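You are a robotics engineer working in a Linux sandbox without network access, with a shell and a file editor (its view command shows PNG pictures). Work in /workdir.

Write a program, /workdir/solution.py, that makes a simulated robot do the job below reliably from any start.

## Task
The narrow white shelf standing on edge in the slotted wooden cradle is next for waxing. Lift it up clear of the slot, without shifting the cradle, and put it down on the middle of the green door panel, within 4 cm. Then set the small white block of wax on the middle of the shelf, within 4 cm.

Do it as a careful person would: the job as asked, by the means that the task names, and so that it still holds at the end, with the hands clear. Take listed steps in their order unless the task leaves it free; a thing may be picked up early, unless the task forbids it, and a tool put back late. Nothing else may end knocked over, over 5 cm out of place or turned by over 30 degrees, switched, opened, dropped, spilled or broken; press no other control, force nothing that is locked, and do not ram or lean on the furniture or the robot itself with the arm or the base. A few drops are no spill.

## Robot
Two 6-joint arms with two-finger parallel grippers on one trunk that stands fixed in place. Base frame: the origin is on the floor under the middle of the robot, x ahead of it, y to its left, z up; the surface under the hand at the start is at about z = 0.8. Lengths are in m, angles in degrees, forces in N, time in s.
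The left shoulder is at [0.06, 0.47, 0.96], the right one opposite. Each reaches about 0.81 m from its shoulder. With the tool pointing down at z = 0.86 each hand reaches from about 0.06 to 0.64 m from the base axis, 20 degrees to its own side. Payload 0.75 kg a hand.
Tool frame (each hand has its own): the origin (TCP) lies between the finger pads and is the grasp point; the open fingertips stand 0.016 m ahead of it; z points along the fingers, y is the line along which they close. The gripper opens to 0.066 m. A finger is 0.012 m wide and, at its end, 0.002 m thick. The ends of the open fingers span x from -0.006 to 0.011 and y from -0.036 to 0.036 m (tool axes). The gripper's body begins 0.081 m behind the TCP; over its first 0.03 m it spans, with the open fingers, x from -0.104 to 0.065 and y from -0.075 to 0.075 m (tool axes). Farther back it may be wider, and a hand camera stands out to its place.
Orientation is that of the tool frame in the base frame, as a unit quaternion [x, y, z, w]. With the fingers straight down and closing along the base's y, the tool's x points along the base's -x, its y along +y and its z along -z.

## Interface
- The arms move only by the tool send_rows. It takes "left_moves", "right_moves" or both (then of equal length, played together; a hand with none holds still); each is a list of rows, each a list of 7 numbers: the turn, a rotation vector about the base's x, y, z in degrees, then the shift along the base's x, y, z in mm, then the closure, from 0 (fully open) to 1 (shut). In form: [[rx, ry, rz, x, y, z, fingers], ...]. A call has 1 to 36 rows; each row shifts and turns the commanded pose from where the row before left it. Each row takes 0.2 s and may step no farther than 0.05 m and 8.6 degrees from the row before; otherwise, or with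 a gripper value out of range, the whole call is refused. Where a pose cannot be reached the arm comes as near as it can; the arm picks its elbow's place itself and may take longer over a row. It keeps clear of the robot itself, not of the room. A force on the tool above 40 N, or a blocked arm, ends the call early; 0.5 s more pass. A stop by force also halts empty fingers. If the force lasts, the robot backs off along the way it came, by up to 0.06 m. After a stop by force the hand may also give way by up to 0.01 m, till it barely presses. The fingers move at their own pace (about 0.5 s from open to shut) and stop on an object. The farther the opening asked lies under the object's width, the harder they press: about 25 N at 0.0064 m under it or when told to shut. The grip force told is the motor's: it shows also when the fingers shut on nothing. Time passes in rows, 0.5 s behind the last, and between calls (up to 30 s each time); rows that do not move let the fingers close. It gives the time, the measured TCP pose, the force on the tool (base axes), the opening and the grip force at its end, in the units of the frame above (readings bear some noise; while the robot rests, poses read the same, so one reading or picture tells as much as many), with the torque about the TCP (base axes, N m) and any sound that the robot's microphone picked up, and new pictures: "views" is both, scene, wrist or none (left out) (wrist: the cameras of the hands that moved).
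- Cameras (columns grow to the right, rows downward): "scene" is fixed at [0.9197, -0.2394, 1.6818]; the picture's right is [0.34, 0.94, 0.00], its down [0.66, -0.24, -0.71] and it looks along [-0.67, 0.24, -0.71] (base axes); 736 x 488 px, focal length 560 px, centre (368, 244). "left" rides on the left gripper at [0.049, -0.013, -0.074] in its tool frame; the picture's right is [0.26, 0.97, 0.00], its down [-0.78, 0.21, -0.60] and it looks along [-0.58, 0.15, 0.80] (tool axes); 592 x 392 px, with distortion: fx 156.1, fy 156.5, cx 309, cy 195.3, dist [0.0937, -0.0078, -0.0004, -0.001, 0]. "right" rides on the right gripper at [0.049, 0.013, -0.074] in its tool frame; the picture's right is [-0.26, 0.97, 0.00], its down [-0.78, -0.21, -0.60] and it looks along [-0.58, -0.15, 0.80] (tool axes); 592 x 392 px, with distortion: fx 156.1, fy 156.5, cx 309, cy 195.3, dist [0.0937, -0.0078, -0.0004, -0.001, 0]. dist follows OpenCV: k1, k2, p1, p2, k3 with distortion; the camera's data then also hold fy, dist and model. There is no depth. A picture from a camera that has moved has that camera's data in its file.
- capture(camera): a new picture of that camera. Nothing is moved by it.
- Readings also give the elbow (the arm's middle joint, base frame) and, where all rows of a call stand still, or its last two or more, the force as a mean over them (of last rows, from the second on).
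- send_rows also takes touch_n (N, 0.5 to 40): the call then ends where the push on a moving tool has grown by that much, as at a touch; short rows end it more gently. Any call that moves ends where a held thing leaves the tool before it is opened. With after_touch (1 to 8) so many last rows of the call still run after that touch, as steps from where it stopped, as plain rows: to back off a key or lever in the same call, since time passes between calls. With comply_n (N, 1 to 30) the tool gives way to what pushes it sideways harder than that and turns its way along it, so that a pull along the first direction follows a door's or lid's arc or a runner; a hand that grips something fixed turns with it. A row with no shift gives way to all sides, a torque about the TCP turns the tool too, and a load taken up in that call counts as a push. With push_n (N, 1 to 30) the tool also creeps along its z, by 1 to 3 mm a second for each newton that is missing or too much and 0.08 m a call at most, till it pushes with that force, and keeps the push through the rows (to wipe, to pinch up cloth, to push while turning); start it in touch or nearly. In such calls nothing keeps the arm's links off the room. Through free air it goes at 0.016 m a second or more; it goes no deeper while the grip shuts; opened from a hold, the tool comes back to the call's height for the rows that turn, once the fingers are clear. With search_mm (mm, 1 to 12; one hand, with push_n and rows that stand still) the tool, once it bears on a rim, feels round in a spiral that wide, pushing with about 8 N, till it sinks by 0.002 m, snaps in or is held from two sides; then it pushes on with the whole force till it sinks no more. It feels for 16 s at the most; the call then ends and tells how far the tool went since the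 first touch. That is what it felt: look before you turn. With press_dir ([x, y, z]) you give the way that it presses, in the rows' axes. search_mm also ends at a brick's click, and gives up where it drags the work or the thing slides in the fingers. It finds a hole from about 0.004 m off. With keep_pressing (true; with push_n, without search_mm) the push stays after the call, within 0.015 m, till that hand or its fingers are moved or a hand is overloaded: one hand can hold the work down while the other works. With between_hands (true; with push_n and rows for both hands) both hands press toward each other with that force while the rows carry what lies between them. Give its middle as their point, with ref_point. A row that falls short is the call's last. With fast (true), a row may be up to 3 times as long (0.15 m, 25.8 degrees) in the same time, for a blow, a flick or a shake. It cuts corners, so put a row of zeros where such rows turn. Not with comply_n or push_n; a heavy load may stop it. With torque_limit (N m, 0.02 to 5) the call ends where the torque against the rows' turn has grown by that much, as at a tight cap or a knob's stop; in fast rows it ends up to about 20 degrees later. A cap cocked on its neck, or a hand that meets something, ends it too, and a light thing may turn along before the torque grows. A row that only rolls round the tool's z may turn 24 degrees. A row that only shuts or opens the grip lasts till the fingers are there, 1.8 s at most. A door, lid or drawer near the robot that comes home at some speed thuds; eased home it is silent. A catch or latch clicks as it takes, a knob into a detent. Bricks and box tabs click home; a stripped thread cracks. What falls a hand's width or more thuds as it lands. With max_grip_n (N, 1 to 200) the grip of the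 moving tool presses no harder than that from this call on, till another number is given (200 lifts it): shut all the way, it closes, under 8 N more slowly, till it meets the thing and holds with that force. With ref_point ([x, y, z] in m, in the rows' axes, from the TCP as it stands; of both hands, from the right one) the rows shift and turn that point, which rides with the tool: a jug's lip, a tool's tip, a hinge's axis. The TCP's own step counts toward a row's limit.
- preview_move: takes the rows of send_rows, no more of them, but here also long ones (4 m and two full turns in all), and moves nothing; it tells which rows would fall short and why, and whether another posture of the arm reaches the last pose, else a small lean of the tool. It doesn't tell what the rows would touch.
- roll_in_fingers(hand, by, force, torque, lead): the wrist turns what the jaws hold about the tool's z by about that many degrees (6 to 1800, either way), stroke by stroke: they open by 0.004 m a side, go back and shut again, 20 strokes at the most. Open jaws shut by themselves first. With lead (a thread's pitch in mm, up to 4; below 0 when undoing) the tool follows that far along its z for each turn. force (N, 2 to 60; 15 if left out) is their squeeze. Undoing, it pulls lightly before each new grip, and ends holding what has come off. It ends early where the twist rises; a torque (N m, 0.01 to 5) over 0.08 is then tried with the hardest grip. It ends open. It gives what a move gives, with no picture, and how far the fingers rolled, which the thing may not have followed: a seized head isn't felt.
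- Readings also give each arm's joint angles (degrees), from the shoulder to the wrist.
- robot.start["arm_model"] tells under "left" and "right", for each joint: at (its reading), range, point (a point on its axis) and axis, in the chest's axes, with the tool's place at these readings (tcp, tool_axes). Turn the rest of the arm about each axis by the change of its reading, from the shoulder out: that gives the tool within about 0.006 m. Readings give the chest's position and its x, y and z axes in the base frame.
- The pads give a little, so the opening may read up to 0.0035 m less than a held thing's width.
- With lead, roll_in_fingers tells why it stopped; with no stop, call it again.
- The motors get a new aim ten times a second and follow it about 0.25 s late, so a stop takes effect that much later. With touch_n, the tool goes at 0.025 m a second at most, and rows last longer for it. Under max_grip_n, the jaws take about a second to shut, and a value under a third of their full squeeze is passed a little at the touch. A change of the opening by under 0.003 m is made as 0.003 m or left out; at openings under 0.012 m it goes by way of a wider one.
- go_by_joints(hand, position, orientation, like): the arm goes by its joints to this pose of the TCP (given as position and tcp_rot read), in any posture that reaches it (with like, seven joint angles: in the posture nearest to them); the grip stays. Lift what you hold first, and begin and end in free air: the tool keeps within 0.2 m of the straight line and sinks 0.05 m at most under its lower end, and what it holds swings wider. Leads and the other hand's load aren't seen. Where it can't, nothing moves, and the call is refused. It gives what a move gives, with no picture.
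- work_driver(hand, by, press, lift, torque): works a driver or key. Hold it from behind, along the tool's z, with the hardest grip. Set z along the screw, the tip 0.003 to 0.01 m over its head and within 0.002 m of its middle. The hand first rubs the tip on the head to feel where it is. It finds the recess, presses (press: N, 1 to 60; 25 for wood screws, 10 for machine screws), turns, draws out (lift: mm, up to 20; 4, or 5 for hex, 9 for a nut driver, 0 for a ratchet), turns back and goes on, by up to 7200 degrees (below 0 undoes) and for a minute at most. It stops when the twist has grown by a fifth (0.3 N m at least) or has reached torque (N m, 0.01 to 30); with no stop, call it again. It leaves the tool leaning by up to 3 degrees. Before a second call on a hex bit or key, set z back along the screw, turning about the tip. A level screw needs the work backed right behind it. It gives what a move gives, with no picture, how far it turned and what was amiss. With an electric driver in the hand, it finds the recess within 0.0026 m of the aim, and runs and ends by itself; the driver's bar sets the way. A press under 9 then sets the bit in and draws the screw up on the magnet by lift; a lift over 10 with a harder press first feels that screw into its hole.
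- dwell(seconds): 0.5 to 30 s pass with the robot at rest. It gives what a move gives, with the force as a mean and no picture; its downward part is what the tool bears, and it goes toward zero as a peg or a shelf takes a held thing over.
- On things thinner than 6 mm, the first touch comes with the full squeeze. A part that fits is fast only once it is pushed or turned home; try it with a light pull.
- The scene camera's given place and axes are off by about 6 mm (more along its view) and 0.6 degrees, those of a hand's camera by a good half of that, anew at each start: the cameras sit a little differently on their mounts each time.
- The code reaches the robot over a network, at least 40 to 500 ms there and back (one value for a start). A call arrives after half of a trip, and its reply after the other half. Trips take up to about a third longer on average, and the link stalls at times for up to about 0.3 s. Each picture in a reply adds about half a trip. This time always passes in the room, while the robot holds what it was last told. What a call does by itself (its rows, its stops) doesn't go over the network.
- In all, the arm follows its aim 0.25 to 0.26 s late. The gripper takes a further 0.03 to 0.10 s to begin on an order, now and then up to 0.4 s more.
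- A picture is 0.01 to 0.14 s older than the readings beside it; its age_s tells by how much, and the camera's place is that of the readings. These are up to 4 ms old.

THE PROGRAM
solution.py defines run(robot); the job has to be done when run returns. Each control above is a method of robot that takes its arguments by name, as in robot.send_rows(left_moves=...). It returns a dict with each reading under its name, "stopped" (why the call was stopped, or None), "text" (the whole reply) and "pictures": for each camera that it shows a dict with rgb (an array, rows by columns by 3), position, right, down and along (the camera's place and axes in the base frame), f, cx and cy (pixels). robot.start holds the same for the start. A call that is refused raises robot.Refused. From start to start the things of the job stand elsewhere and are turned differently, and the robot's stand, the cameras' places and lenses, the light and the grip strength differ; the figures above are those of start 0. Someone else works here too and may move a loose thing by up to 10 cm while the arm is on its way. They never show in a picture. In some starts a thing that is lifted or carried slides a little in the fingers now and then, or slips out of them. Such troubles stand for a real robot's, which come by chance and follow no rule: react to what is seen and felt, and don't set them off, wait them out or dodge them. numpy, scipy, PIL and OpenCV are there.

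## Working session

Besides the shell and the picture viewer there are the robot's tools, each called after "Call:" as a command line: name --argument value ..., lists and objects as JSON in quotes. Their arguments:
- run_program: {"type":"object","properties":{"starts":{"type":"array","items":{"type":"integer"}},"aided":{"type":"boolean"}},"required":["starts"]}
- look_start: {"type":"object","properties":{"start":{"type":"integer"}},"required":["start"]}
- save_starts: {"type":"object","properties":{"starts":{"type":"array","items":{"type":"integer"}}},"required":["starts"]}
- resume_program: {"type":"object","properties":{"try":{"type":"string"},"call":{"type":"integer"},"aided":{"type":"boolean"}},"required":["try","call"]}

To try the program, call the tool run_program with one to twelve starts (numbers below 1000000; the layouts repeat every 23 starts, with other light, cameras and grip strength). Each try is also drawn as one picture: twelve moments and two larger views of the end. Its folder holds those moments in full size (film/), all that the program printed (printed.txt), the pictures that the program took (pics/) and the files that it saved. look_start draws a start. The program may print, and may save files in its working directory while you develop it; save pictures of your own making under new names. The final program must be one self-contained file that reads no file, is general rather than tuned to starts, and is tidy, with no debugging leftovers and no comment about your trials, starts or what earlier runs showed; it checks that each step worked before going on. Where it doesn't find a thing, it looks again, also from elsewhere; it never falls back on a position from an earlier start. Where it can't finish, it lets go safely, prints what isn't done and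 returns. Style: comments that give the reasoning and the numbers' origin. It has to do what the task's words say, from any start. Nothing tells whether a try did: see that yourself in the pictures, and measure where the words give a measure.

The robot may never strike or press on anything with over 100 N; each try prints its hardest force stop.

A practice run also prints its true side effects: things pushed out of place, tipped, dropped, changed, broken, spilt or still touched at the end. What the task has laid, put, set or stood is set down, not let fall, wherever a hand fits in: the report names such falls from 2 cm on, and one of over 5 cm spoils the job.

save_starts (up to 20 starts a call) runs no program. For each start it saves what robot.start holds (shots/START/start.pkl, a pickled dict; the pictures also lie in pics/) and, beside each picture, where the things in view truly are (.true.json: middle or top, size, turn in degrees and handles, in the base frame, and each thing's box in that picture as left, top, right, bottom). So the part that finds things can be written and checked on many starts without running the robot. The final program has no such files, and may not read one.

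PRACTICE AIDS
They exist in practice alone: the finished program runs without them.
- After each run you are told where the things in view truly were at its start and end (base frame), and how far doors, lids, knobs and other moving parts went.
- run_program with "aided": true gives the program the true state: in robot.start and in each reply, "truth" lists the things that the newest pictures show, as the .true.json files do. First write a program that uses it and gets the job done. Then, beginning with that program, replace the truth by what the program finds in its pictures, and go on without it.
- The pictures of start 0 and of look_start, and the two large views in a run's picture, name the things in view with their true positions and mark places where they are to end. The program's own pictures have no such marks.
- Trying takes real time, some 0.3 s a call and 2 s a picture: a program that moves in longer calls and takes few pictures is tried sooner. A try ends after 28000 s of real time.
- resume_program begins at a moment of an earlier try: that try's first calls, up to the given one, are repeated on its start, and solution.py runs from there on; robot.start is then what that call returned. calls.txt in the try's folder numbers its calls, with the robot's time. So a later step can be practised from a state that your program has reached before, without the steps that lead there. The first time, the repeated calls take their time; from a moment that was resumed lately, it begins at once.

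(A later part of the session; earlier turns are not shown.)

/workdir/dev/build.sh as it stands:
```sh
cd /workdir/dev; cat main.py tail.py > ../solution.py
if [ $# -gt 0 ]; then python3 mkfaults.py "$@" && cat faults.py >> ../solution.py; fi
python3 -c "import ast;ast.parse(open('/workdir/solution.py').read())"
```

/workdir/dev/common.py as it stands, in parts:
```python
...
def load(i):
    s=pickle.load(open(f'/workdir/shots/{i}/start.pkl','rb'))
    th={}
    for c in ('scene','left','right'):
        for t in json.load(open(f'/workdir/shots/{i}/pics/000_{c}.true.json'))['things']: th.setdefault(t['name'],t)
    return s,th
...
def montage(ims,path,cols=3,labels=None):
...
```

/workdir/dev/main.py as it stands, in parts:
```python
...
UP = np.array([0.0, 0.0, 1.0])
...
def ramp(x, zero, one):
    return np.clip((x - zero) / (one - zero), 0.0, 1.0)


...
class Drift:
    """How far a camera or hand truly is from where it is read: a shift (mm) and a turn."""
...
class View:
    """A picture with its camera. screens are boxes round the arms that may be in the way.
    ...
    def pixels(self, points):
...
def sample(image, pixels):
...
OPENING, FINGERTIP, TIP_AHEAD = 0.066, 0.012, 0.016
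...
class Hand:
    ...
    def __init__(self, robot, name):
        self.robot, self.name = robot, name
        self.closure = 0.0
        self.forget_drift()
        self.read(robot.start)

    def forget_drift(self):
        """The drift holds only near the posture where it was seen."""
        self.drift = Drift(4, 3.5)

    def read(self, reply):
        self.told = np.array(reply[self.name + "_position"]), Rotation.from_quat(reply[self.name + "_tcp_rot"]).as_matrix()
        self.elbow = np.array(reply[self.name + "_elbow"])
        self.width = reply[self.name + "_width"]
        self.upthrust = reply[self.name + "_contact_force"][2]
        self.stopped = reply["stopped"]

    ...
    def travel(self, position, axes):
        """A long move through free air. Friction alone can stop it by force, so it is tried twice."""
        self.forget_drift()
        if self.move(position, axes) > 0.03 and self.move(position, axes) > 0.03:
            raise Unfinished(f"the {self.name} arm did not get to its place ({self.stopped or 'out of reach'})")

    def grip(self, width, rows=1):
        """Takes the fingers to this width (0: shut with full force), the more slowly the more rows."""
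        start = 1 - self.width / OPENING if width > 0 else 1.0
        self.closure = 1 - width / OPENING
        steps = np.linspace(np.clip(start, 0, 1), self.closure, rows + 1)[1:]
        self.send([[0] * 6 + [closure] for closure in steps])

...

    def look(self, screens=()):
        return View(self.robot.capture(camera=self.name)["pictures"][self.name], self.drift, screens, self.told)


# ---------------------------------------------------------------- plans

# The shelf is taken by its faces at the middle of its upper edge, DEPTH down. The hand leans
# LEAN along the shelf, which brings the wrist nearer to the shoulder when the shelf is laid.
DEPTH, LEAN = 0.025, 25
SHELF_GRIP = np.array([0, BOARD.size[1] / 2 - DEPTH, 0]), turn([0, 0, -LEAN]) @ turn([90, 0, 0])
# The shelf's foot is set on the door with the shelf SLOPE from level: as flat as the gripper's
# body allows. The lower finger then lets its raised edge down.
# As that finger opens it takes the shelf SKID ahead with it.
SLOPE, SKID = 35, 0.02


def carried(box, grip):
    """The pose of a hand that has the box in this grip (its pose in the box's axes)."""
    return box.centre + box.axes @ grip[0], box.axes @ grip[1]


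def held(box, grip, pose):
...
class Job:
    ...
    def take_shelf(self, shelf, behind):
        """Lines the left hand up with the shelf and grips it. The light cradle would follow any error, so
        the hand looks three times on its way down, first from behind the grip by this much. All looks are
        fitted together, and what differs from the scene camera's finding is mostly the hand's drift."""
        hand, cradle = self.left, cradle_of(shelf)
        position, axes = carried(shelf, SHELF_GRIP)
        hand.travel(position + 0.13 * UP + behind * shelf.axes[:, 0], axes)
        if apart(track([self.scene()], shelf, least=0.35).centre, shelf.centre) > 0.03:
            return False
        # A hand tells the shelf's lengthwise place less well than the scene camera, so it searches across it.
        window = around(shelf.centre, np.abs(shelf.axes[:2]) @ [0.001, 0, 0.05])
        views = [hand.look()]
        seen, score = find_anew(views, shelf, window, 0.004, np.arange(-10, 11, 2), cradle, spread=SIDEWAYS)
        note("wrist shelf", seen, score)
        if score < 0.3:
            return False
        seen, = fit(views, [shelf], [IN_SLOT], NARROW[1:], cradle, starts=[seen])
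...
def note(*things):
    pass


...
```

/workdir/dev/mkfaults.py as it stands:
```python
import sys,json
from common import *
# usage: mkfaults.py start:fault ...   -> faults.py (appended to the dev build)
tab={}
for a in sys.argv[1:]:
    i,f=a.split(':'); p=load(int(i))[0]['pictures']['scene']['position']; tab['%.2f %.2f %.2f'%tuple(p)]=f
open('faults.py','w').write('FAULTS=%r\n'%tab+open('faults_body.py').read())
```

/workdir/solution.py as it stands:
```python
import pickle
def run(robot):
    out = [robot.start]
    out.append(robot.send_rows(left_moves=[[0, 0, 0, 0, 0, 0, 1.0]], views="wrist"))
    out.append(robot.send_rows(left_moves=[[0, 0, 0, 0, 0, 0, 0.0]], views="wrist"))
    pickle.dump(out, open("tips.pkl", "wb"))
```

Call:
run_program --starts '[35,58,84,85,86,87,88,89,90,95,101,104]' --aided true

```text
start 35: the program ran to its end; ended at 3 s after 2 calls; force stops 0; side effects: none; picture: runs/018_start35/film.png
truly, at the start (base frame, m): narrow shelf middle [0.489, 0.22, 0.878], turned -90.0 degrees; small door middle [0.424, -0.037, 0.808], turned 175.0 degrees; wax block middle [0.36, 0.117, 0.812], turned -97.0 degrees; edging cradle middle [0.489, 0.22, 0.83], turned -90.0 degrees; pot of worktop oil middle [0.659, 0.25, 0.833], turned -90.0 degrees; pencilled batten middle [0.569, -0.21, 0.809], turned 180.0 degrees
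truly, at the end (base frame, m): narrow shelf middle [0.489, 0.22, 0.878], turned -90.0 degrees; small door middle [0.424, -0.037, 0.808], turned 175.0 degrees; wax block middle [0.36, 0.117, 0.812], turned -97.0 degrees; edging cradle middle [0.489, 0.22, 0.83], turned -90.0 degrees; pot of worktop oil middle [0.659, 0.25, 0.833], turned -90.0 degrees; pencilled batten middle [0.569, -0.21, 0.809], turned 180.0 degrees

start 58: the program ran to its end; ended at 3 s after 2 calls; force stops 0; side effects: none; picture: runs/018_start58/film.png
truly, at the start (base frame, m): narrow shelf middle [0.489, 0.22, 0.878], turned -90.0 degrees; small door middle [0.424, -0.037, 0.808], turned 175.0 degrees; wax block middle [0.36, 0.117, 0.812], turned -97.0 degrees; edging cradle middle [0.489, 0.22, 0.83], turned -90.0 degrees; pot of worktop oil middle [0.659, 0.25, 0.833], turned -90.0 degrees; pencilled batten middle [0.569, -0.21, 0.809], turned -180.0 degrees
truly, at the end (base frame, m): narrow shelf middle [0.489, 0.22, 0.878], turned -90.0 degrees; small door middle [0.424, -0.037, 0.808], turned 175.0 degrees; wax block middle [0.36, 0.117, 0.812], turned -97.0 degrees; edging cradle middle [0.489, 0.22, 0.83], turned -90.0 degrees; pot of worktop oil middle [0.659, 0.25, 0.833], turned -90.0 degrees; pencilled batten middle [0.569, -0.21, 0.809], turned -180.0 degrees

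start 84: the program ran to its end; ended at 3 s after 2 calls; force stops 0; side effects: none; picture: runs/018_start84/film.png
truly, at the start (base frame, m): narrow shelf middle [0.48, 0.187, 0.878], turned -90.0 degrees; small door middle [0.345, -0.163, 0.808], turned -90.0 degrees; wax block middle [0.322, 0.141, 0.812], turned 171.0 degrees; edging cradle middle [0.48, 0.187, 0.83], turned -90.0 degrees; pot of worktop oil middle [0.65, 0.217, 0.833], turned -90.0 degrees; pencilled batten middle [0.56, -0.243, 0.809], turned 180.0 degrees; paint pot middle [0.68, 0.37, 0.833], turned -90.0 degrees
truly, at the end (base frame, m): narrow shelf middle [0.48, 0.187, 0.878], turned -90.0 degrees; small door middle [0.345, -0.163, 0.808], turned -90.0 degrees; wax block middle [0.322, 0.141, 0.812], turned 171.0 degrees; edging cradle middle [0.48, 0.187, 0.83], turned -90.0 degrees; pot of worktop oil middle [0.65, 0.217, 0.833], turned -90.0 degrees; pencilled batten middle [0.56, -0.243, 0.809], turned 180.0 degrees; paint pot middle [0.68, 0.37, 0.833], turned -90.0 degrees

start 85: the program ran to its end; ended at 3 s after 2 calls; force stops 0; side effects: none; picture: runs/018_start85/film.png
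truly, at the start (base frame, m): narrow shelf middle [0.53, 0.278, 0.878], turned -90.0 degrees; small door middle [0.395, -0.072, 0.808], turned -90.0 degrees; wax block middle [0.387, 0.324, 0.812], turned 28.0 degrees; edging cradle middle [0.53, 0.278, 0.83], turned -90.0 degrees; pencilled batten middle [0.61, -0.152, 0.809], turned -180.0 degrees
truly, at the end (base frame, m): narrow shelf middle [0.53, 0.278, 0.878], turned -90.0 degrees; small door middle [0.395, -0.072, 0.808], turned -90.0 degrees; wax block middle [0.387, 0.324, 0.812], turned 28.0 degrees; edging cradle middle [0.53, 0.278, 0.83], turned -90.0 degrees; pencilled batten middle [0.61, -0.152, 0.809], turned -180.0 degrees

start 86: the program ran to its end; ended at 2 s after 2 calls; force stops 0; side effects: none; picture: runs/018_start86/film.png
truly, at the start (base frame, m): narrow shelf middle [0.48, 0.199, 0.878], turned -90.0 degrees; small door middle [0.345, -0.151, 0.808], turned -90.0 degrees; wax block middle [0.283, 0.108, 0.812], turned -84.0 degrees; edging cradle middle [0.48, 0.199, 0.83], turned -90.0 degrees; pot of worktop oil middle [0.65, 0.229, 0.833], turned -90.0 degrees; pencilled batten middle [0.56, -0.231, 0.809], turned -180.0 degrees; paint pot middle [0.68, 0.42, 0.833], turned -90.0 degrees
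truly, at the end (base frame, m): narrow shelf middle [0.48, 0.199, 0.878], turned -90.0 degrees; small door middle [0.345, -0.151, 0.808], turned -90.0 degrees; wax block middle [0.283, 0.108, 0.812], turned -84.0 degrees; edging cradle middle [0.48, 0.199, 0.83], turned -90.0 degrees; pot of worktop oil middle [0.65, 0.229, 0.833], turned -90.0 degrees; pencilled batten middle [0.56, -0.231, 0.809], turned -180.0 degrees; paint pot middle [0.68, 0.42, 0.833], turned -90.0 degrees

start 87: the program ran to its end; ended at 4 s after 2 calls; force stops 0; side effects: none; picture: runs/018_start87/film.png
truly, at the start (base frame, m): narrow shelf middle [0.48, 0.18, 0.878], turned -90.0 degrees; small door middle [0.345, -0.17, 0.808], turned -90.0 degrees; wax block middle [0.372, 0.184, 0.812], turned -49.0 degrees; edging cradle middle [0.48, 0.18, 0.83], turned -90.0 degrees; pencilled batten middle [0.56, -0.25, 0.809], turned -180.0 degrees; pot of worktop oil middle [0.65, 0.21, 0.833], turned -90.0 degrees
truly, at the end (base frame, m): narrow shelf middle [0.48, 0.18, 0.878], turned -90.0 degrees; small door middle [0.345, -0.17, 0.808], turned -90.0 degrees; wax block middle [0.372, 0.184, 0.812], turned -49.0 degrees; edging cradle middle [0.48, 0.18, 0.83], turned -90.0 degrees; pencilled batten middle [0.56, -0.25, 0.809], turned -180.0 degrees; pot of worktop oil middle [0.65, 0.21, 0.833], turned -90.0 degrees

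start 88: the program ran to its end; ended at 3 s after 2 calls; force stops 0; side effects: none; picture: runs/018_start88/film.png
truly, at the start (base frame, m): narrow shelf middle [0.48, 0.13, 0.878], turned -90.0 degrees; small door middle [0.345, -0.22, 0.808], turned -90.0 degrees; wax block middle [0.353, 0.094, 0.812], turned 71.0 degrees; edging cradle middle [0.48, 0.13, 0.83], turned -90.0 degrees
truly, at the end (base frame, m): narrow shelf middle [0.48, 0.13, 0.878], turned -90.0 degrees; small door middle [0.345, -0.22, 0.808], turned -90.0 degrees; wax block middle [0.353, 0.094, 0.812], turned 71.0 degrees; edging cradle middle [0.48, 0.13, 0.83], turned -90.0 degrees

start 89: the program ran to its end; ended at 3 s after 2 calls; force stops 0; side effects: none; picture: runs/018_start89/film.png
truly, at the start (base frame, m): narrow shelf middle [0.48, 0.155, 0.878], turned -90.0 degrees; small door middle [0.326, -0.129, 0.808], turned 88.0 degrees; wax block middle [0.35, 0.162, 0.812], turned 149.0 degrees; edging cradle middle [0.48, 0.155, 0.83], turned -90.0 degrees; pot of worktop oil middle [0.65, 0.185, 0.833], turned -90.0 degrees; paint pot middle [0.68, 0.47, 0.833], turned -90.0 degrees; pencilled batten middle [0.56, -0.275, 0.809], turned 180.0 degrees
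truly, at the end (base frame, m): narrow shelf middle [0.48, 0.155, 0.878], turned -90.0 degrees; small door middle [0.326, -0.129, 0.808], turned 88.0 degrees; wax block middle [0.35, 0.162, 0.812], turned 149.0 degrees; edging cradle middle [0.48, 0.155, 0.83], turned -90.0 degrees; pot of worktop oil middle [0.65, 0.185, 0.833], turned -90.0 degrees; paint pot middle [0.68, 0.47, 0.833], turned -90.0 degrees; pencilled batten middle [0.56, -0.275, 0.809], turned 180.0 degrees

start 90: the program ran to its end; ended at 4 s after 2 calls; force stops 0; side effects: none; picture: runs/018_start90/film.png
truly, at the start (base frame, m): narrow shelf middle [0.48, 0.272, 0.878], turned -90.0 degrees; small door middle [0.297, -0.012, 0.808], turned 92.0 degrees; wax block middle [0.262, 0.186, 0.812], turned -162.0 degrees; slice of bread middle [0.34, -0.479, 0.807]; slice of bread middle [0.35, -0.619, 0.807]; sandwich press plate middle [0.673, -0.65, 0.893], turned to -0.0 degrees (shut 0.0, open 100.0); edging cradle middle [0.48, 0.272, 0.83], turned -90.0 degrees; sandwich press middle [0.696, -0.65, 0.834], turned -90.0 degrees; pencilled batten middle [0.56, -0.158, 0.809], turned -180.0 degrees; side plate middle [0.36, -0.83, 0.81], turned -180.0 degrees
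truly, at the end (base frame, m): narrow shelf middle [0.48, 0.272, 0.878], turned -90.0 degrees; small door middle [0.297, -0.012, 0.808], turned 92.0 degrees; wax block middle [0.262, 0.186, 0.812], turned -162.0 degrees; slice of bread middle [0.34, -0.479, 0.807]; slice of bread middle [0.35, -0.619, 0.807]; sandwich press plate middle [0.673, -0.65, 0.893], turned to -0.0 degrees (shut 0.0, open 100.0); edging cradle middle [0.48, 0.272, 0.83], turned -90.0 degrees; sandwich press middle [0.696, -0.65, 0.834], turned -90.0 degrees; pencilled batten middle [0.56, -0.158, 0.809], turned -180.0 degrees; side plate middle [0.36, -0.83, 0.81], turned -180.0 degrees
truly, parts that move: sandwich press plate turns from 0 (shut) to 100 (open) degrees: -0 at the start, -0 to -0 on the way, -0 at the end

start 95: the program ran to its end; ended at 3 s after 2 calls; force stops 0; side effects: none; picture: runs/018_start95/film.png
truly, at the start (base frame, m): narrow shelf middle [0.48, 0.217, 0.878], turned -90.0 degrees; small door middle [0.347, -0.052, 0.808], turned 175.0 degrees; wax block middle [0.323, 0.227, 0.812], turned -121.0 degrees; edging cradle middle [0.48, 0.217, 0.83], turned -90.0 degrees; paint pot middle [0.68, 0.42, 0.833], turned -90.0 degrees; pencilled batten middle [0.56, -0.213, 0.809], turned 180.0 degrees; pot of worktop oil middle [0.65, 0.247, 0.833], turned -90.0 degrees
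truly, at the end (base frame, m): narrow shelf middle [0.48, 0.217, 0.878], turned -90.0 degrees; small door middle [0.347, -0.052, 0.808], turned 175.0 degrees; wax block middle [0.323, 0.227, 0.812], turned -121.0 degrees; edging cradle middle [0.48, 0.217, 0.83], turned -90.0 degrees; paint pot middle [0.68, 0.42, 0.833], turned -90.0 degrees; pencilled batten middle [0.56, -0.213, 0.809], turned 180.0 degrees; pot of worktop oil middle [0.65, 0.247, 0.833], turned -90.0 degrees

start 101: the program ran to its end; ended at 3 s after 2 calls; force stops 0; side effects: none; picture: runs/018_start101/film.png
truly, at the start (base frame, m): narrow shelf middle [0.48, 0.23, 0.878], turned -90.0 degrees; small door middle [0.352, -0.03, 0.808], turned -1.0 degrees; wax block middle [0.359, 0.215, 0.812], turned 19.0 degrees; slice of bread middle [0.34, -0.529, 0.807]; slice of bread middle [0.35, -0.669, 0.807]; edging cradle middle [0.48, 0.23, 0.83], turned -90.0 degrees; sandwich press plate middle [0.673, -0.7, 0.893], turned to -0.0 degrees (shut 0.0, open 100.0); pencilled batten middle [0.56, -0.2, 0.809], turned -180.0 degrees; sandwich press middle [0.696, -0.7, 0.834], turned -90.0 degrees; pot of worktop oil middle [0.65, 0.26, 0.833], turned -90.0 degrees
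truly, at the end (base frame, m): narrow shelf middle [0.48, 0.23, 0.878], turned -90.0 degrees; small door middle [0.352, -0.03, 0.808], turned -1.0 degrees; wax block middle [0.359, 0.215, 0.812], turned 19.0 degrees; slice of bread middle [0.34, -0.529, 0.807]; slice of bread middle [0.35, -0.669, 0.807]; edging cradle middle [0.48, 0.23, 0.83], turned -90.0 degrees; sandwich press plate middle [0.673, -0.7, 0.893], turned to -0.0 degrees (shut 0.0, open 100.0); pencilled batten middle [0.56, -0.2, 0.809], turned -180.0 degrees; sandwich press middle [0.696, -0.7, 0.834], turned -90.0 degrees; pot of worktop oil middle [0.65, 0.26, 0.833], turned -90.0 degrees
truly, parts that move: sandwich press plate turns from 0 (shut) to 100 (open) degrees: -0 at the start, -0 to -0 on the way, -0 at the end

start 104: the program ran to its end; ended at 3 s after 2 calls; force stops 0; side effects: none; picture: runs/018_start104/film.png
truly, at the start (base frame, m): narrow shelf middle [0.489, 0.22, 0.878], turned -90.0 degrees; small door middle [0.424, -0.037, 0.808], turned 175.0 degrees; wax block middle [0.36, 0.117, 0.812], turned -97.0 degrees; edging cradle middle [0.489, 0.22, 0.83], turned -90.0 degrees; pot of worktop oil middle [0.659, 0.25, 0.833], turned -90.0 degrees; pencilled batten middle [0.569, -0.21, 0.809], turned 180.0 degrees; paint pot middle [0.73, 0.47, 0.833], turned -90.0 degrees
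truly, at the end (base frame, m): narrow shelf middle [0.489, 0.22, 0.878], turned -90.0 degrees; small door middle [0.424, -0.037, 0.808], turned 175.0 degrees; wax block middle [0.36, 0.117, 0.812], turned -97.0 degrees; edging cradle middle [0.489, 0.22, 0.83], turned -90.0 degrees; pot of worktop oil middle [0.659, 0.25, 0.833], turned -90.0 degrees; pencilled batten middle [0.569, -0.21, 0.809], turned 180.0 degrees; paint pot middle [0.73, 0.47, 0.833], turned -90.0 degrees
```

```bash
cd /workdir/dev && cat > t39.py <<'EOF'
from common import *
from main import *
import sys,re,glob,os
ims=[];lab=[]
for r in sorted(glob.glob('/workdir/runs/018_*')):
    o=pickle.load(open(r+'/tips.pkl','rb')); s=r.split('start')[1]
    txt=open(f'/workdir/runs/017_start{s}/my.txt').read()
    cs=[eval(m) for m in re.findall(r'^\s+T\d+ .*cradle\[(.*?)\]',txt,re.M)]
    last=o[1]; p=last['pictures']['left']
    pos=np.array(last['left_position']);A=Rotation.from_quat(last['left_tcp_rot']).as_matrix()
    v=View(p,Drift(1,1),(),(pos,A))
    x,y=np.meshgrid(np.arange(.03,-.02,-.0002),np.arange(-.025,.025,.0002),indexing='ij')
    im=sample(v.rgb,v.pixels(pos+np.stack([x,y,np.full_like(x,.016)],-1)@A.T)).astype(np.uint8)
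    im[:,125,0]=255; im[150,:,0]=255
    ims.append(im);lab.append('%s %+.0f'%(s,(cs[-1][0]-cs[0][0])*1000))
    if s=='35': cv2.imwrite('/tmp/b.png',cv2.resize(p['rgb'][...,::-1],None,fx=2,fy=2))
montage(ims,'/tmp/a.png',4,lab)
EOF
python3 t39.py
```

```text
(no output)
```

View /tmp/a.png

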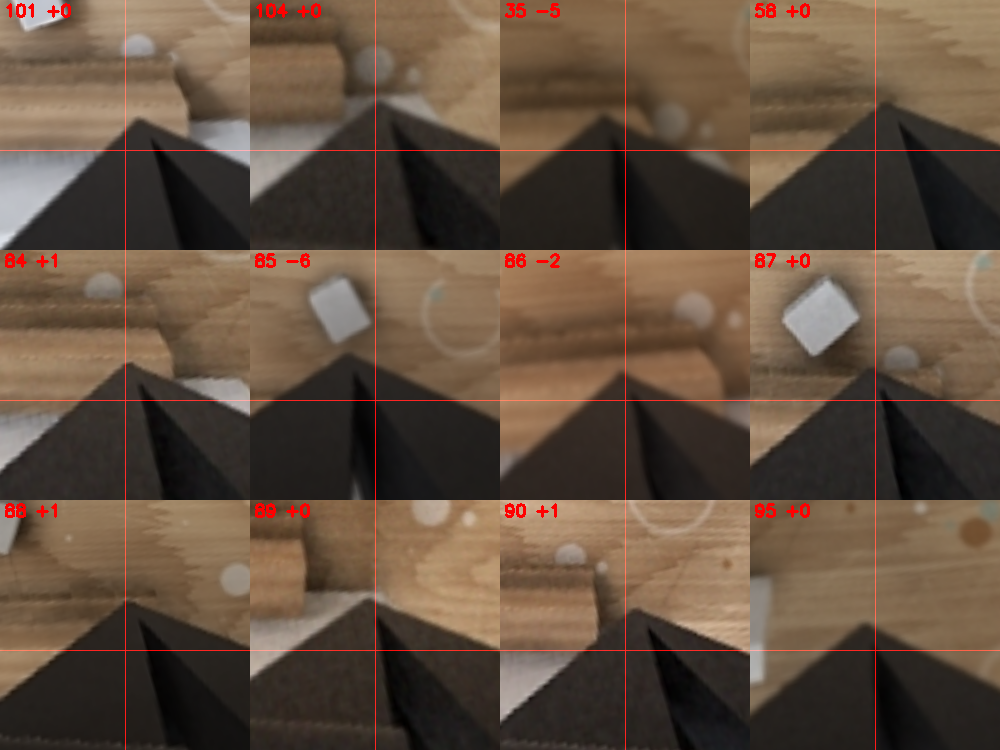

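View /tmp/b.png

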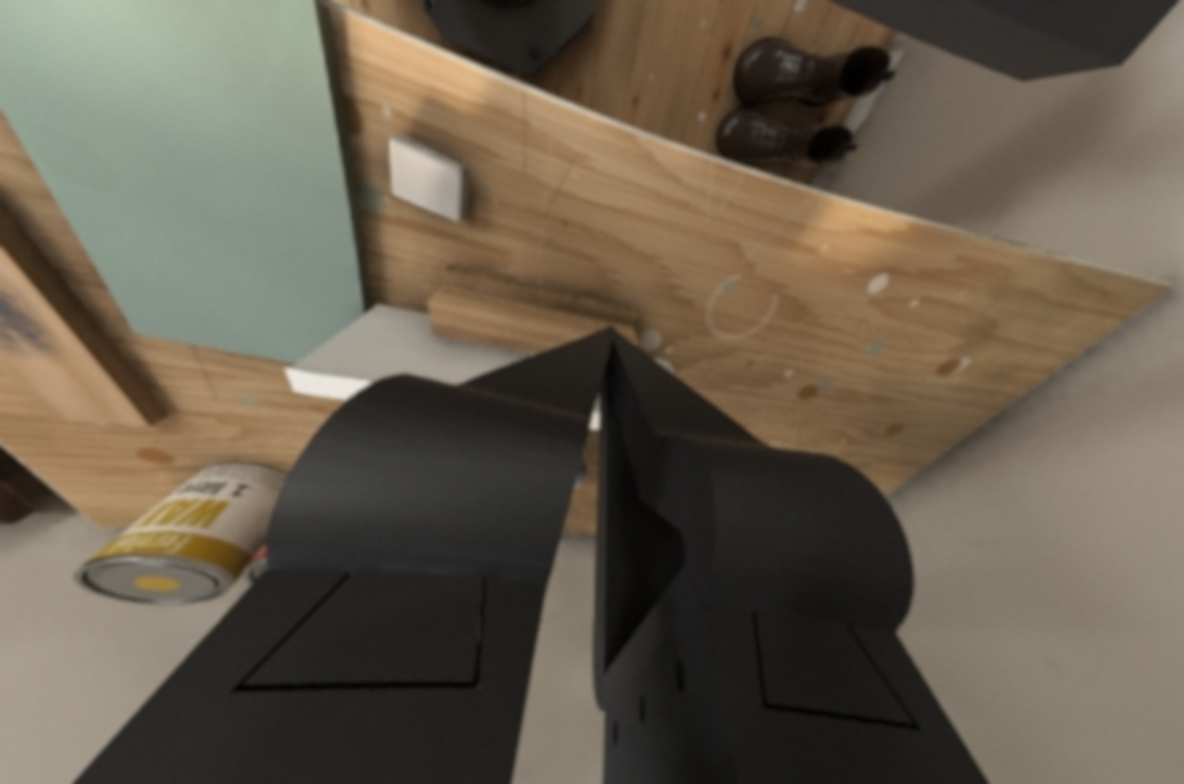

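```bash
cd /workdir/dev && cp main.py main_v5.py && python3 - <<'EOF'
s=open('main.py').read()
s=s.replace('''        self.closure = 0.0
        self.forget_drift()
''','''        self.closure = 0.0
        self.camera_shift = 0.0   # how far its camera sits beside its told place, along the tool's y
        self.forget_drift()
''')
s=s.replace('''    def look(self, screens=()):
        return View(self.robot.capture(camera=self.name)["pictures"][self.name], self.drift, screens, self.told)
''','''    def look(self, screens=()):
        picture = self.robot.capture(camera=self.name)["pictures"][self.name]
        position = picture["position"] + self.camera_shift * self.told[1][:, 1]
        return View(dict(picture, position=position), self.drift, screens, self.told)

    def align_camera(self):
        """The camera sits some millimetres off on its mount, and a grip aimed by it would be off as far.
        The shut fingers show as a dark wedge whose tip marks the true middle of the grip."""
        self.grip(0)
        view, (position, axes) = self.look(), self.told
        self.grip(OPENING)
        # In the plane of the fingertips, the wedge's sides fall away from its tip with slopes of about 0.6.
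        wedge = np.array([[-0.6 * abs(y), y, TIP_AHEAD] for y in np.linspace(-0.008, 0.008, 17)])
        tips = np.array([[x, y, 0] for x in np.arange(0, 0.018, 0.0005) for y in np.arange(-0.009, 0.009, 0.00025)])
        inner, outer = (sample(view.light, view.pixels(position + (tips[:, None] + wedge + [gap, 0, 0]) @ axes.T))
                        for gap in (-0.001, 0.001))
        contrast = (outer - inner).mean(1)
        note("tip", tips[contrast.argmax()] * 1000, contrast.max())
        if contrast.max() > 0.2:
            self.camera_shift -= tips[contrast.argmax(), 1]
''')
s=s.replace('''        hand.travel(position + 0.13 * UP + behind * shelf.axes[:, 0], axes)
''','''        hand.travel(position + 0.13 * UP + behind * shelf.axes[:, 0], axes)
        hand.align_camera()
''')
open('main.py','w').write(s)
EOF
cat > t40.py <<'EOF'
from common import *
from main import *
import sys,re,glob,os
R=[]
for r in sorted(glob.glob('/workdir/runs/018_*')):
    o=pickle.load(open(r+'/tips.pkl','rb')); s=r.split('start')[1]
    txt=open(f'/workdir/runs/017_start{s}/my.txt').read()
    cs=[eval(m) for m in re.findall(r'^\s+T\d+ .*cradle\[(.*?)\]',txt,re.M)]
    last=o[1]; p=last['pictures']['left']
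    position=np.array(last['left_position']);axes=Rotation.from_quat(last['left_tcp_rot']).as_matrix()
    view=View(p,Drift(1,1),(),(position,axes))
    row=[]
    for sl,sr,w in ((.6,.6,.008),(.6,.6,.004),(.75,.45,.008),(.75,.45,.012)):
        wedge = np.array([[-(sl if y<0 else sr) * abs(y), y, TIP_AHEAD] for y in np.linspace(-w, w, 17)])
        tips = np.array([[x, y, 0] for x in np.arange(0, 0.018, 0.0005) for y in np.arange(-0.009, 0.009, 0.00025)])
        inner, outer = (sample(view.light, view.pixels(position + (tips[:, None] + wedge + [gap, 0, 0]) @ axes.T)) for gap in (-0.001, 0.001))
        c=(outer-inner).mean(1); row+= [tips[c.argmax(),0]*1000,tips[c.argmax(),1]*1000,c.max()]
    R.append([(cs[-1][0]-cs[0][0])*1000]+row)
    print(s,np.round(R[-1],2))
R=np.array(R)
for k in range(4): print(np.corrcoef(R[:,0],R[:,2+3*k])[0,1],(R[:,0]-R[:,2+3*k]).mean(),(R[:,0]-R[:,2+3*k]).std())
EOF
python3 t40.py
```

```text
101 [0.   6.5  4.25 0.64 6.5  3.5  0.71 6.   3.25 0.68 6.   3.75 0.63]
104 [ 0.   10.    2.    0.49  7.5   7.75  0.6   9.5   1.    0.5   9.5   1.
  0.53]
35 [-5.    7.   -3.25  0.44  7.   -3.75  0.44  6.5  -4.5   0.46  6.5  -4.5
  0.47]
58 [ 0.   10.    3.5   0.4   7.5   8.75  0.47 10.    2.25  0.42 10.    2.5
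  0.45]
84 [1.   7.5  1.75 0.5  7.5  1.25 0.59 7.5  0.75 0.57 7.5  1.   0.54]
85 [-6.    9.5  -5.    0.48  9.5  -5.25  0.47  9.5  -6.    0.5   9.5  -6.
  0.5 ]
86 [-2.    5.5   0.75  0.47  5.5   0.    0.47  5.5  -0.25  0.5   5.5  -0.25
  0.49]
87 [ 0.   13.   -5.75  0.45 12.5  -6.75  0.55 14.5  -4.75  0.47  6.5  -0.5
  0.42]
88 [ 1.   10.    2.    0.42 10.    1.25  0.48 10.    0.75  0.48 10.    1.
  0.5 ]
89 [ 0.   10.5  -0.75  0.64 10.5  -1.    0.69 10.5  -1.75  0.7  10.5  -1.75
  0.71]
90 [1.   6.5  8.75 0.57 6.   8.75 0.69 6.   8.25 0.59 8.5  2.75 0.6 ]
95 [ 0.    5.5  -1.    0.57  5.5  -1.75  0.61  5.   -2.25  0.58  5.   -2.25
  0.59]
0.6035446232937637 -1.4375000000000098 3.1277071607382543
0.5335447006362892 -1.8958333333333435 4.298083794617735
0.6520387568971507 -0.5625000000000092 2.879751508377071
0.8121310486915188 -0.5625000000000092 1.6397567146785337
```

```bash
cd /workdir/dev && cat > t40.py <<'EOF'
from common import *
from main import *
import sys,re,glob,os
R=[]
for r in sorted(glob.glob('/workdir/runs/018_*')):
    o=pickle.load(open(r+'/tips.pkl','rb')); s=r.split('start')[1]
    txt=open(f'/workdir/runs/017_start{s}/my.txt').read()
    cs=[eval(m) for m in re.findall(r'^\s+T\d+ .*cradle\[(.*?)\]',txt,re.M)]
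    last=o[1]; p=last['pictures']['left']
    position=np.array(last['left_position']);axes=Rotation.from_quat(last['left_tcp_rot']).as_matrix()
    view=View(p,Drift(1,1),(),(position,axes))
    row=[]
    for sl,sr,w,lo,hi in ((.75,.45,.012,.1,.5),(.75,.45,.012,0,.7),(.75,.45,.008,.1,.5),(.6,.6,.006,.1,.5)):
        wedge = np.array([[-(sl if y<0 else sr) * abs(y), y, TIP_AHEAD] for y in np.linspace(-w, w, 25)])
        tips = np.array([[x, y, 0] for x in np.arange(0, 0.018, 0.0005) for y in np.arange(-0.009, 0.009, 0.00025)])
        inner, outer = (sample(view.light, view.pixels(position + (tips[:, None] + wedge + [gap, 0, 0]) @ axes.T)) for gap in (-0.001, 0.001))
        dark=np.median(inner[tips[:,0]==0])
        c=(ramp(outer-dark,lo,hi)-ramp(inner-dark,lo,hi)).mean(1); row+= [tips[c.argmax(),0]*1000,tips[c.argmax(),1]*1000,c.max()]
    R.append([(cs[-1][0]-cs[0][0])*1000]+row)
    print(s,round(dark,2),' '.join('%5.2f'%x for x in R[-1]))
R=np.array(R)
for k in range(4): print(np.corrcoef(R[:,0],R[:,2+3*k])[0,1],(R[:,0]-R[:,2+3*k]).mean(),(R[:,0]-R[:,2+3*k]).std())
EOF
python3 t40.py
```

```text
101 -1.05  0.00  5.50  3.75  0.90  5.50  3.75  0.75  5.50  3.25  0.97  5.50  4.00  0.93
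104 -1.01  0.00  9.00  0.50  0.88  9.50  0.50  0.65  9.00  0.00  0.90  9.50  1.25  0.90
35 -0.98 -5.00  6.50 -4.00  0.93  6.50 -4.25  0.67  6.50 -4.25  0.93  6.50 -3.50  0.92
58 -0.99  0.00  9.50  2.25  0.91 10.00  2.50  0.62  9.50  2.00  0.88  9.50  2.75  0.86
84 -0.95  1.00  7.00  1.00  0.95  7.50  1.00  0.73  7.00  1.00  0.98  7.00  1.50  0.92
85 -1.17 -6.00  9.00 -6.25  0.86  9.50 -6.00  0.70  9.00 -6.00  0.91  9.00 -5.00  0.90
86 -0.98 -2.00  5.00  0.00  0.92  5.00  0.00  0.69  5.00 -0.25  0.95  5.00  0.50  0.89
87 -1.08  0.00  6.50 -0.50  0.85  6.50 -0.50  0.59  6.50 -0.50  0.81  6.50  0.25  0.72
88 -1.07  1.00  9.50  1.00  0.91 10.00  1.25  0.70  9.50  0.75  0.93 10.00  1.75  0.89
89 -1.06  0.00 10.00 -1.50  0.88 10.00 -1.75  0.76  9.50 -1.75  0.91  9.50 -1.00  0.87
90 -1.22  1.00  8.00  2.50  0.82  8.00  2.25  0.70  8.00  2.00  0.77  8.00  3.00  0.79
95 -1.0  0.00  4.50 -2.25  1.00  5.00 -2.25  0.78  4.50 -2.50  1.00  5.00 -1.25  0.96
0.8097401662409363 -0.541666666666676 1.6002386974726281
0.8046248928161952 -0.5416666666666758 1.6228618411792053
0.8119434651212534 -0.31250000000000905 1.5176908172176147
0.8248433546866922 -1.1875000000000095 1.447429474390147
```

```bash
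cd /workdir/dev && python3 - <<'EOF'
s=open('main.py').read()
a=s.index("        # In the plane of the fingertips, the wedge's sides"); b=s.index("\n\n# ---------------------------------------------------------------- plans")
s=s[:a]+'''        # The wedge's outline in the plane of the fingertips; its side nearer to the camera is the steeper one.
        wedge = np.array([[min(0.75 * y, -0.45 * y), y, TIP_AHEAD] for y in np.linspace(-0.012, 0.012, 25)])
        tips = np.array([[x, y, 0] for x in np.arange(0, 0.018, 0.0005) for y in np.arange(-0.009, 0.009, 0.00025)])
        inner, outer = (sample(view.light, view.pixels(position + (tips[:, None] + wedge + [gap, 0, 0]) @ axes.T))
                        for gap in (-0.001, 0.001))
        # All that is lighter than the fingers counts the same, so that edges behind them don't mislead.
        dark = np.median(inner[tips[:, 0] == 0])
        shown = (ramp(outer - dark, 0.1, 0.5) - ramp(inner - dark, 0.1, 0.5)).mean(1)
        note("tip", tips[shown.argmax()] * 1000, shown.max())
        if shown.max() > 0.5:
            self.camera_shift -= tips[shown.argmax(), 1]
'''+s[b:]
open('main.py','w').write(s)
EOF
sh build.sh; sed -n '/def look(self, screens/,/plans$/p' main.py
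```

```text
    def look(self, screens=()):
        picture = self.robot.capture(camera=self.name)["pictures"][self.name]
        position = picture["position"] + self.camera_shift * self.told[1][:, 1]
        return View(dict(picture, position=position), self.drift, screens, self.told)

    def align_camera(self):
        """The camera sits some millimetres off on its mount, and a grip aimed by it would be off as far.
        The shut fingers show as a dark wedge whose tip marks the true middle of the grip."""
        self.grip(0)
        view, (position, axes) = self.look(), self.told
        self.grip(OPENING)
        # The wedge's outline in the plane of the fingertips; its side nearer to the camera is the steeper one.
        wedge = np.array([[min(0.75 * y, -0.45 * y), y, TIP_AHEAD] for y in np.linspace(-0.012, 0.012, 25)])
        tips = np.array([[x, y, 0] for x in np.arange(0, 0.018, 0.0005) for y in np.arange(-0.009, 0.009, 0.00025)])
        inner, outer = (sample(view.light, view.pixels(position + (tips[:, None] + wedge + [gap, 0, 0]) @ axes.T))
                        for gap in (-0.001, 0.001))
        # All that is lighter than the fingers counts the same, so that edges behind them don't mislead.
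        dark = np.median(inner[tips[:, 0] == 0])
        shown = (ramp(outer - dark, 0.1, 0.5) - ramp(inner - dark, 0.1, 0.5)).mean(1)
        note("tip", tips[shown.argmax()] * 1000, shown.max())
        if shown.max() > 0.5:
            self.camera_shift -= tips[shown.argmax(), 1]


# ---------------------------------------------------------------- plans
```

Call:
run_program --starts '[35,58,84,85,86,87,88,89,90,95,101,104]' --aided true

```text
start 35: the program ran to its end; ended at 172 s after 114 calls; force stops 0; side effects: none; picture: runs/019_start35/film.png
truly, at the start (base frame, m): narrow shelf middle [0.489, 0.22, 0.878], turned -90.0 degrees; small door middle [0.424, -0.037, 0.808], turned 175.0 degrees; wax block middle [0.36, 0.117, 0.812], turned -97.0 degrees; edging cradle middle [0.489, 0.22, 0.83], turned -90.0 degrees; pot of worktop oil middle [0.659, 0.25, 0.833], turned -90.0 degrees; pencilled batten middle [0.569, -0.21, 0.809], turned 180.0 degrees
truly, at the end (base frame, m): narrow shelf middle [0.421, -0.021, 0.824], turned -3.0 degrees; small door middle [0.424, -0.037, 0.808], turned 175.0 degrees; wax block middle [0.425, -0.024, 0.844], turned -129.0 degrees; pencilled batten middle [0.569, -0.21, 0.809], turned 180.0 degrees; slice of bread middle [0.39, -0.479, 0.807]; edging cradle middle [0.49, 0.22, 0.83], turned -90.0 degrees; tin of wax middle [0.819, -0.135, 0.862], turned -87.0 degrees

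start 58: the program ran to its end; ended at 160 s after 96 calls; force stops 0; side effects: none; picture: runs/019_start58/film.png
truly, at the start (base frame, m): narrow shelf middle [0.489, 0.22, 0.878], turned -90.0 degrees; small door middle [0.424, -0.037, 0.808], turned 175.0 degrees; wax block middle [0.36, 0.117, 0.812], turned -97.0 degrees; edging cradle middle [0.489, 0.22, 0.83], turned -90.0 degrees; pot of worktop oil middle [0.659, 0.25, 0.833], turned -90.0 degrees; pencilled batten middle [0.569, -0.21, 0.809], turned -180.0 degrees
truly, at the end (base frame, m): narrow shelf middle [0.422, -0.029, 0.824], turned -4.0 degrees; small door middle [0.424, -0.037, 0.808], turned 175.0 degrees; wax block middle [0.424, -0.018, 0.844], turned -55.0 degrees; pencilled batten middle [0.569, -0.21, 0.809], turned -180.0 degrees; slice of bread middle [0.39, -0.479, 0.807]; tin of wax middle [0.819, -0.135, 0.862], turned -87.0 degrees; edging cradle middle [0.485, 0.221, 0.83], turned -90.0 degrees

start 84: the program ran to its end; ended at 138 s after 100 calls; force stops 0; side effects: none; picture: runs/019_start84/film.png
truly, at the start (base frame, m): narrow shelf middle [0.48, 0.187, 0.878], turned -90.0 degrees; small door middle [0.345, -0.163, 0.808], turned -90.0 degrees; wax block middle [0.322, 0.141, 0.812], turned 171.0 degrees; edging cradle middle [0.48, 0.187, 0.83], turned -90.0 degrees; pot of worktop oil middle [0.65, 0.217, 0.833], turned -90.0 degrees; pencilled batten middle [0.56, -0.243, 0.809], turned 180.0 degrees; paint pot middle [0.68, 0.37, 0.833], turned -90.0 degrees
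truly, at the end (base frame, m): narrow shelf middle [0.341, -0.163, 0.824], turned -91.0 degrees; small door middle [0.345, -0.163, 0.808], turned -90.0 degrees; wax block middle [0.336, -0.171, 0.844], turned 112.0 degrees; slice of bread middle [0.34, -0.579, 0.807]; pencilled batten middle [0.56, -0.243, 0.809], turned 180.0 degrees; edging cradle middle [0.481, 0.187, 0.83], turned -90.0 degrees

start 85: the program ran to its end; ended at 134 s after 93 calls; force stops 0; side effects: none; picture: runs/019_start85/film.png
truly, at the start (base frame, m): narrow shelf middle [0.53, 0.278, 0.878], turned -90.0 degrees; small door middle [0.395, -0.072, 0.808], turned -90.0 degrees; wax block middle [0.387, 0.324, 0.812], turned 28.0 degrees; edging cradle middle [0.53, 0.278, 0.83], turned -90.0 degrees; pencilled batten middle [0.61, -0.152, 0.809], turned -180.0 degrees
truly, at the end (base frame, m): narrow shelf middle [0.388, -0.071, 0.824], turned -91.0 degrees; small door middle [0.395, -0.072, 0.808], turned -90.0 degrees; wax block middle [0.38, -0.077, 0.844], turned -61.0 degrees; slice of bread middle [0.39, -0.479, 0.807]; pencilled batten middle [0.61, -0.152, 0.809], turned -180.0 degrees; edging cradle middle [0.531, 0.278, 0.83], turned -90.0 degrees

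start 86: the program ran to its end; ended at 136 s after 101 calls; force stops 0; side effects: none; picture: runs/019_start86/film.png
truly, at the start (base frame, m): narrow shelf middle [0.48, 0.199, 0.878], turned -90.0 degrees; small door middle [0.345, -0.151, 0.808], turned -90.0 degrees; wax block middle [0.283, 0.108, 0.812], turned -84.0 degrees; edging cradle middle [0.48, 0.199, 0.83], turned -90.0 degrees; pot of worktop oil middle [0.65, 0.229, 0.833], turned -90.0 degrees; pencilled batten middle [0.56, -0.231, 0.809], turned -180.0 degrees; paint pot middle [0.68, 0.42, 0.833], turned -90.0 degrees
truly, at the end (base frame, m): narrow shelf middle [0.342, -0.154, 0.824], turned -90.0 degrees; small door middle [0.345, -0.151, 0.808], turned -90.0 degrees; wax block middle [0.343, -0.151, 0.844], turned -128.0 degrees; slice of bread middle [0.34, -0.529, 0.807]; pencilled batten middle [0.56, -0.231, 0.809], turned -180.0 degrees; slice of bread middle [0.35, -0.669, 0.807]; edging cradle middle [0.479, 0.199, 0.83], turned -90.0 degrees

start 87: the program ran to its end; ended at 162 s after 100 calls; force stops 0; side effects: none; picture: runs/019_start87/film.png
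truly, at the start (base frame, m): narrow shelf middle [0.48, 0.18, 0.878], turned -90.0 degrees; small door middle [0.345, -0.17, 0.808], turned -90.0 degrees; wax block middle [0.372, 0.184, 0.812], turned -49.0 degrees; edging cradle middle [0.48, 0.18, 0.83], turned -90.0 degrees; pencilled batten middle [0.56, -0.25, 0.809], turned -180.0 degrees; pot of worktop oil middle [0.65, 0.21, 0.833], turned -90.0 degrees
truly, at the end (base frame, m): narrow shelf middle [0.335, -0.17, 0.824], turned -90.0 degrees; small door middle [0.345, -0.17, 0.808], turned -90.0 degrees; wax block middle [0.329, -0.165, 0.844], turned -157.0 degrees; slice of bread middle [0.34, -0.579, 0.807]; pencilled batten middle [0.56, -0.25, 0.809], turned -180.0 degrees; edging cradle middle [0.48, 0.18, 0.83], turned -90.0 degrees

start 88: the program ran to its end; ended at 165 s after 110 calls; force stops 0; side effects: none; picture: runs/019_start88/film.png
truly, at the start (base frame, m): narrow shelf middle [0.48, 0.13, 0.878], turned -90.0 degrees; small door middle [0.345, -0.22, 0.808], turned -90.0 degrees; wax block middle [0.353, 0.094, 0.812], turned 71.0 degrees; edging cradle middle [0.48, 0.13, 0.83], turned -90.0 degrees
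truly, at the end (base frame, m): narrow shelf middle [0.335, -0.215, 0.824], turned -106.0 degrees; small door middle [0.344, -0.22, 0.808], turned -90.0 degrees; wax block middle [0.342, -0.213, 0.844], turned 42.0 degrees; slice of bread middle [0.34, -0.529, 0.807]; pencilled batten middle [0.56, -0.3, 0.809], turned 180.0 degrees; slice of bread middle [0.349, -0.669, 0.807]; sandwich press plate middle [0.673, -0.7, 0.893], turned to -0.0 degrees (shut 0.0, open 100.0)
truly, parts that move: sandwich press plate turns from 0 (shut) to 100 (open) degrees: -0 at the start, -0 to -0 on the way, -0 at the end

start 89: the program ran to its end; ended at 136 s after 94 calls; force stops 0; side effects: none; picture: runs/019_start89/film.png
truly, at the start (base frame, m): narrow shelf middle [0.48, 0.155, 0.878], turned -90.0 degrees; small door middle [0.326, -0.129, 0.808], turned 88.0 degrees; wax block middle [0.35, 0.162, 0.812], turned 149.0 degrees; edging cradle middle [0.48, 0.155, 0.83], turned -90.0 degrees; pot of worktop oil middle [0.65, 0.185, 0.833], turned -90.0 degrees; paint pot middle [0.68, 0.47, 0.833], turned -90.0 degrees; pencilled batten middle [0.56, -0.275, 0.809], turned 180.0 degrees
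truly, at the end (base frame, m): narrow shelf middle [0.317, -0.127, 0.824], turned -99.0 degrees; small door middle [0.326, -0.129, 0.808], turned 88.0 degrees; wax block middle [0.31, -0.132, 0.844], turned 113.0 degrees; slice of bread middle [0.34, -0.479, 0.807]; pencilled batten middle [0.56, -0.275, 0.809], turned 180.0 degrees; slice of bread middle [0.349, -0.619, 0.807]

start 90: the program ran to its end; ended at 171 s after 101 calls; force stops 0; side effects: none; picture: runs/019_start90/film.png
truly, at the start (base frame, m): narrow shelf middle [0.48, 0.272, 0.878], turned -90.0 degrees; small door middle [0.297, -0.012, 0.808], turned 92.0 degrees; wax block middle [0.262, 0.186, 0.812], turned -162.0 degrees; slice of bread middle [0.34, -0.479, 0.807]; slice of bread middle [0.35, -0.619, 0.807]; sandwich press plate middle [0.673, -0.65, 0.893], turned to -0.0 degrees (shut 0.0, open 100.0); edging cradle middle [0.48, 0.272, 0.83], turned -90.0 degrees; sandwich press middle [0.696, -0.65, 0.834], turned -90.0 degrees; pencilled batten middle [0.56, -0.158, 0.809], turned -180.0 degrees; side plate middle [0.36, -0.83, 0.81], turned -180.0 degrees
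truly, at the end (base frame, m): narrow shelf middle [0.28, -0.014, 0.824], turned -89.0 degrees; small door middle [0.297, -0.012, 0.808], turned 92.0 degrees; wax block middle [0.279, -0.015, 0.844], turned -156.0 degrees; pencilled batten middle [0.56, -0.158, 0.809], turned -180.0 degrees; slice of bread middle [0.34, -0.479, 0.807]; edging cradle middle [0.48, 0.272, 0.83], turned -90.0 degrees
truly, parts that move: sandwich press plate turns from 0 (shut) to 100 (open) degrees: -0 at the start, -0 to -0 on the way, -0 at the end

start 95: the program ran to its end; ended at 140 s after 96 calls; force stops 0; side effects: none; picture: runs/019_start95/film.png
truly, at the start (base frame, m): narrow shelf middle [0.48, 0.217, 0.878], turned -90.0 degrees; small door middle [0.347, -0.052, 0.808], turned 175.0 degrees; wax block middle [0.323, 0.227, 0.812], turned -121.0 degrees; edging cradle middle [0.48, 0.217, 0.83], turned -90.0 degrees; paint pot middle [0.68, 0.42, 0.833], turned -90.0 degrees; pencilled batten middle [0.56, -0.213, 0.809], turned 180.0 degrees; pot of worktop oil middle [0.65, 0.247, 0.833], turned -90.0 degrees
truly, at the end (base frame, m): narrow shelf middle [0.367, -0.045, 0.824], turned -16.0 degrees; small door middle [0.347, -0.052, 0.808], turned 175.0 degrees; wax block middle [0.37, -0.04, 0.844], turned -63.0 degrees; pencilled batten middle [0.56, -0.213, 0.809], turned 180.0 degrees; slice of bread middle [0.34, -0.529, 0.807]; edging cradle middle [0.481, 0.217, 0.83], turned -91.0 degrees

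start 101: the program ran to its end; ended at 196 s after 110 calls; force stops 0; side effects: none; picture: runs/019_start101/film.png
truly, at the start (base frame, m): narrow shelf middle [0.48, 0.23, 0.878], turned -90.0 degrees; small door middle [0.352, -0.03, 0.808], turned -1.0 degrees; wax block middle [0.359, 0.215, 0.812], turned 19.0 degrees; slice of bread middle [0.34, -0.529, 0.807]; slice of bread middle [0.35, -0.669, 0.807]; edging cradle middle [0.48, 0.23, 0.83], turned -90.0 degrees; sandwich press plate middle [0.673, -0.7, 0.893], turned to -0.0 degrees (shut 0.0, open 100.0); pencilled batten middle [0.56, -0.2, 0.809], turned -180.0 degrees; sandwich press middle [0.696, -0.7, 0.834], turned -90.0 degrees; pot of worktop oil middle [0.65, 0.26, 0.833], turned -90.0 degrees
truly, at the end (base frame, m): narrow shelf middle [0.368, -0.032, 0.824], turned -10.0 degrees; small door middle [0.352, -0.029, 0.808], turned -1.0 degrees; wax block middle [0.356, -0.046, 0.844], turned -61.0 degrees; pencilled batten middle [0.56, -0.2, 0.809], turned -180.0 degrees; edging cradle middle [0.482, 0.224, 0.83], turned -90.0 degrees
truly, parts that move: sandwich press plate turns from 0 (shut) to 100 (open) degrees: -0 at the start, -0 to -0 on the way, -0 at the end

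start 104: the program ran to its end; ended at 160 s after 106 calls; force stops 0; side effects: none; picture: runs/019_start104/film.png
truly, at the start (base frame, m): narrow shelf middle [0.489, 0.22, 0.878], turned -90.0 degrees; small door middle [0.424, -0.037, 0.808], turned 175.0 degrees; wax block middle [0.36, 0.117, 0.812], turned -97.0 degrees; edging cradle middle [0.489, 0.22, 0.83], turned -90.0 degrees; pot of worktop oil middle [0.659, 0.25, 0.833], turned -90.0 degrees; pencilled batten middle [0.569, -0.21, 0.809], turned 180.0 degrees; paint pot middle [0.73, 0.47, 0.833], turned -90.0 degrees
truly, at the end (base frame, m): narrow shelf middle [0.425, -0.034, 0.824], turned -4.0 degrees; small door middle [0.424, -0.037, 0.808], turned 175.0 degrees; wax block middle [0.438, -0.037, 0.844], turned -145.0 degrees; pencilled batten middle [0.569, -0.21, 0.809], turned 180.0 degrees; slice of bread middle [0.39, -0.479, 0.807]; edging cradle middle [0.487, 0.22, 0.83], turned -91.0 degrees; tin of wax middle [0.819, -0.135, 0.862], turned -87.0 degrees
```

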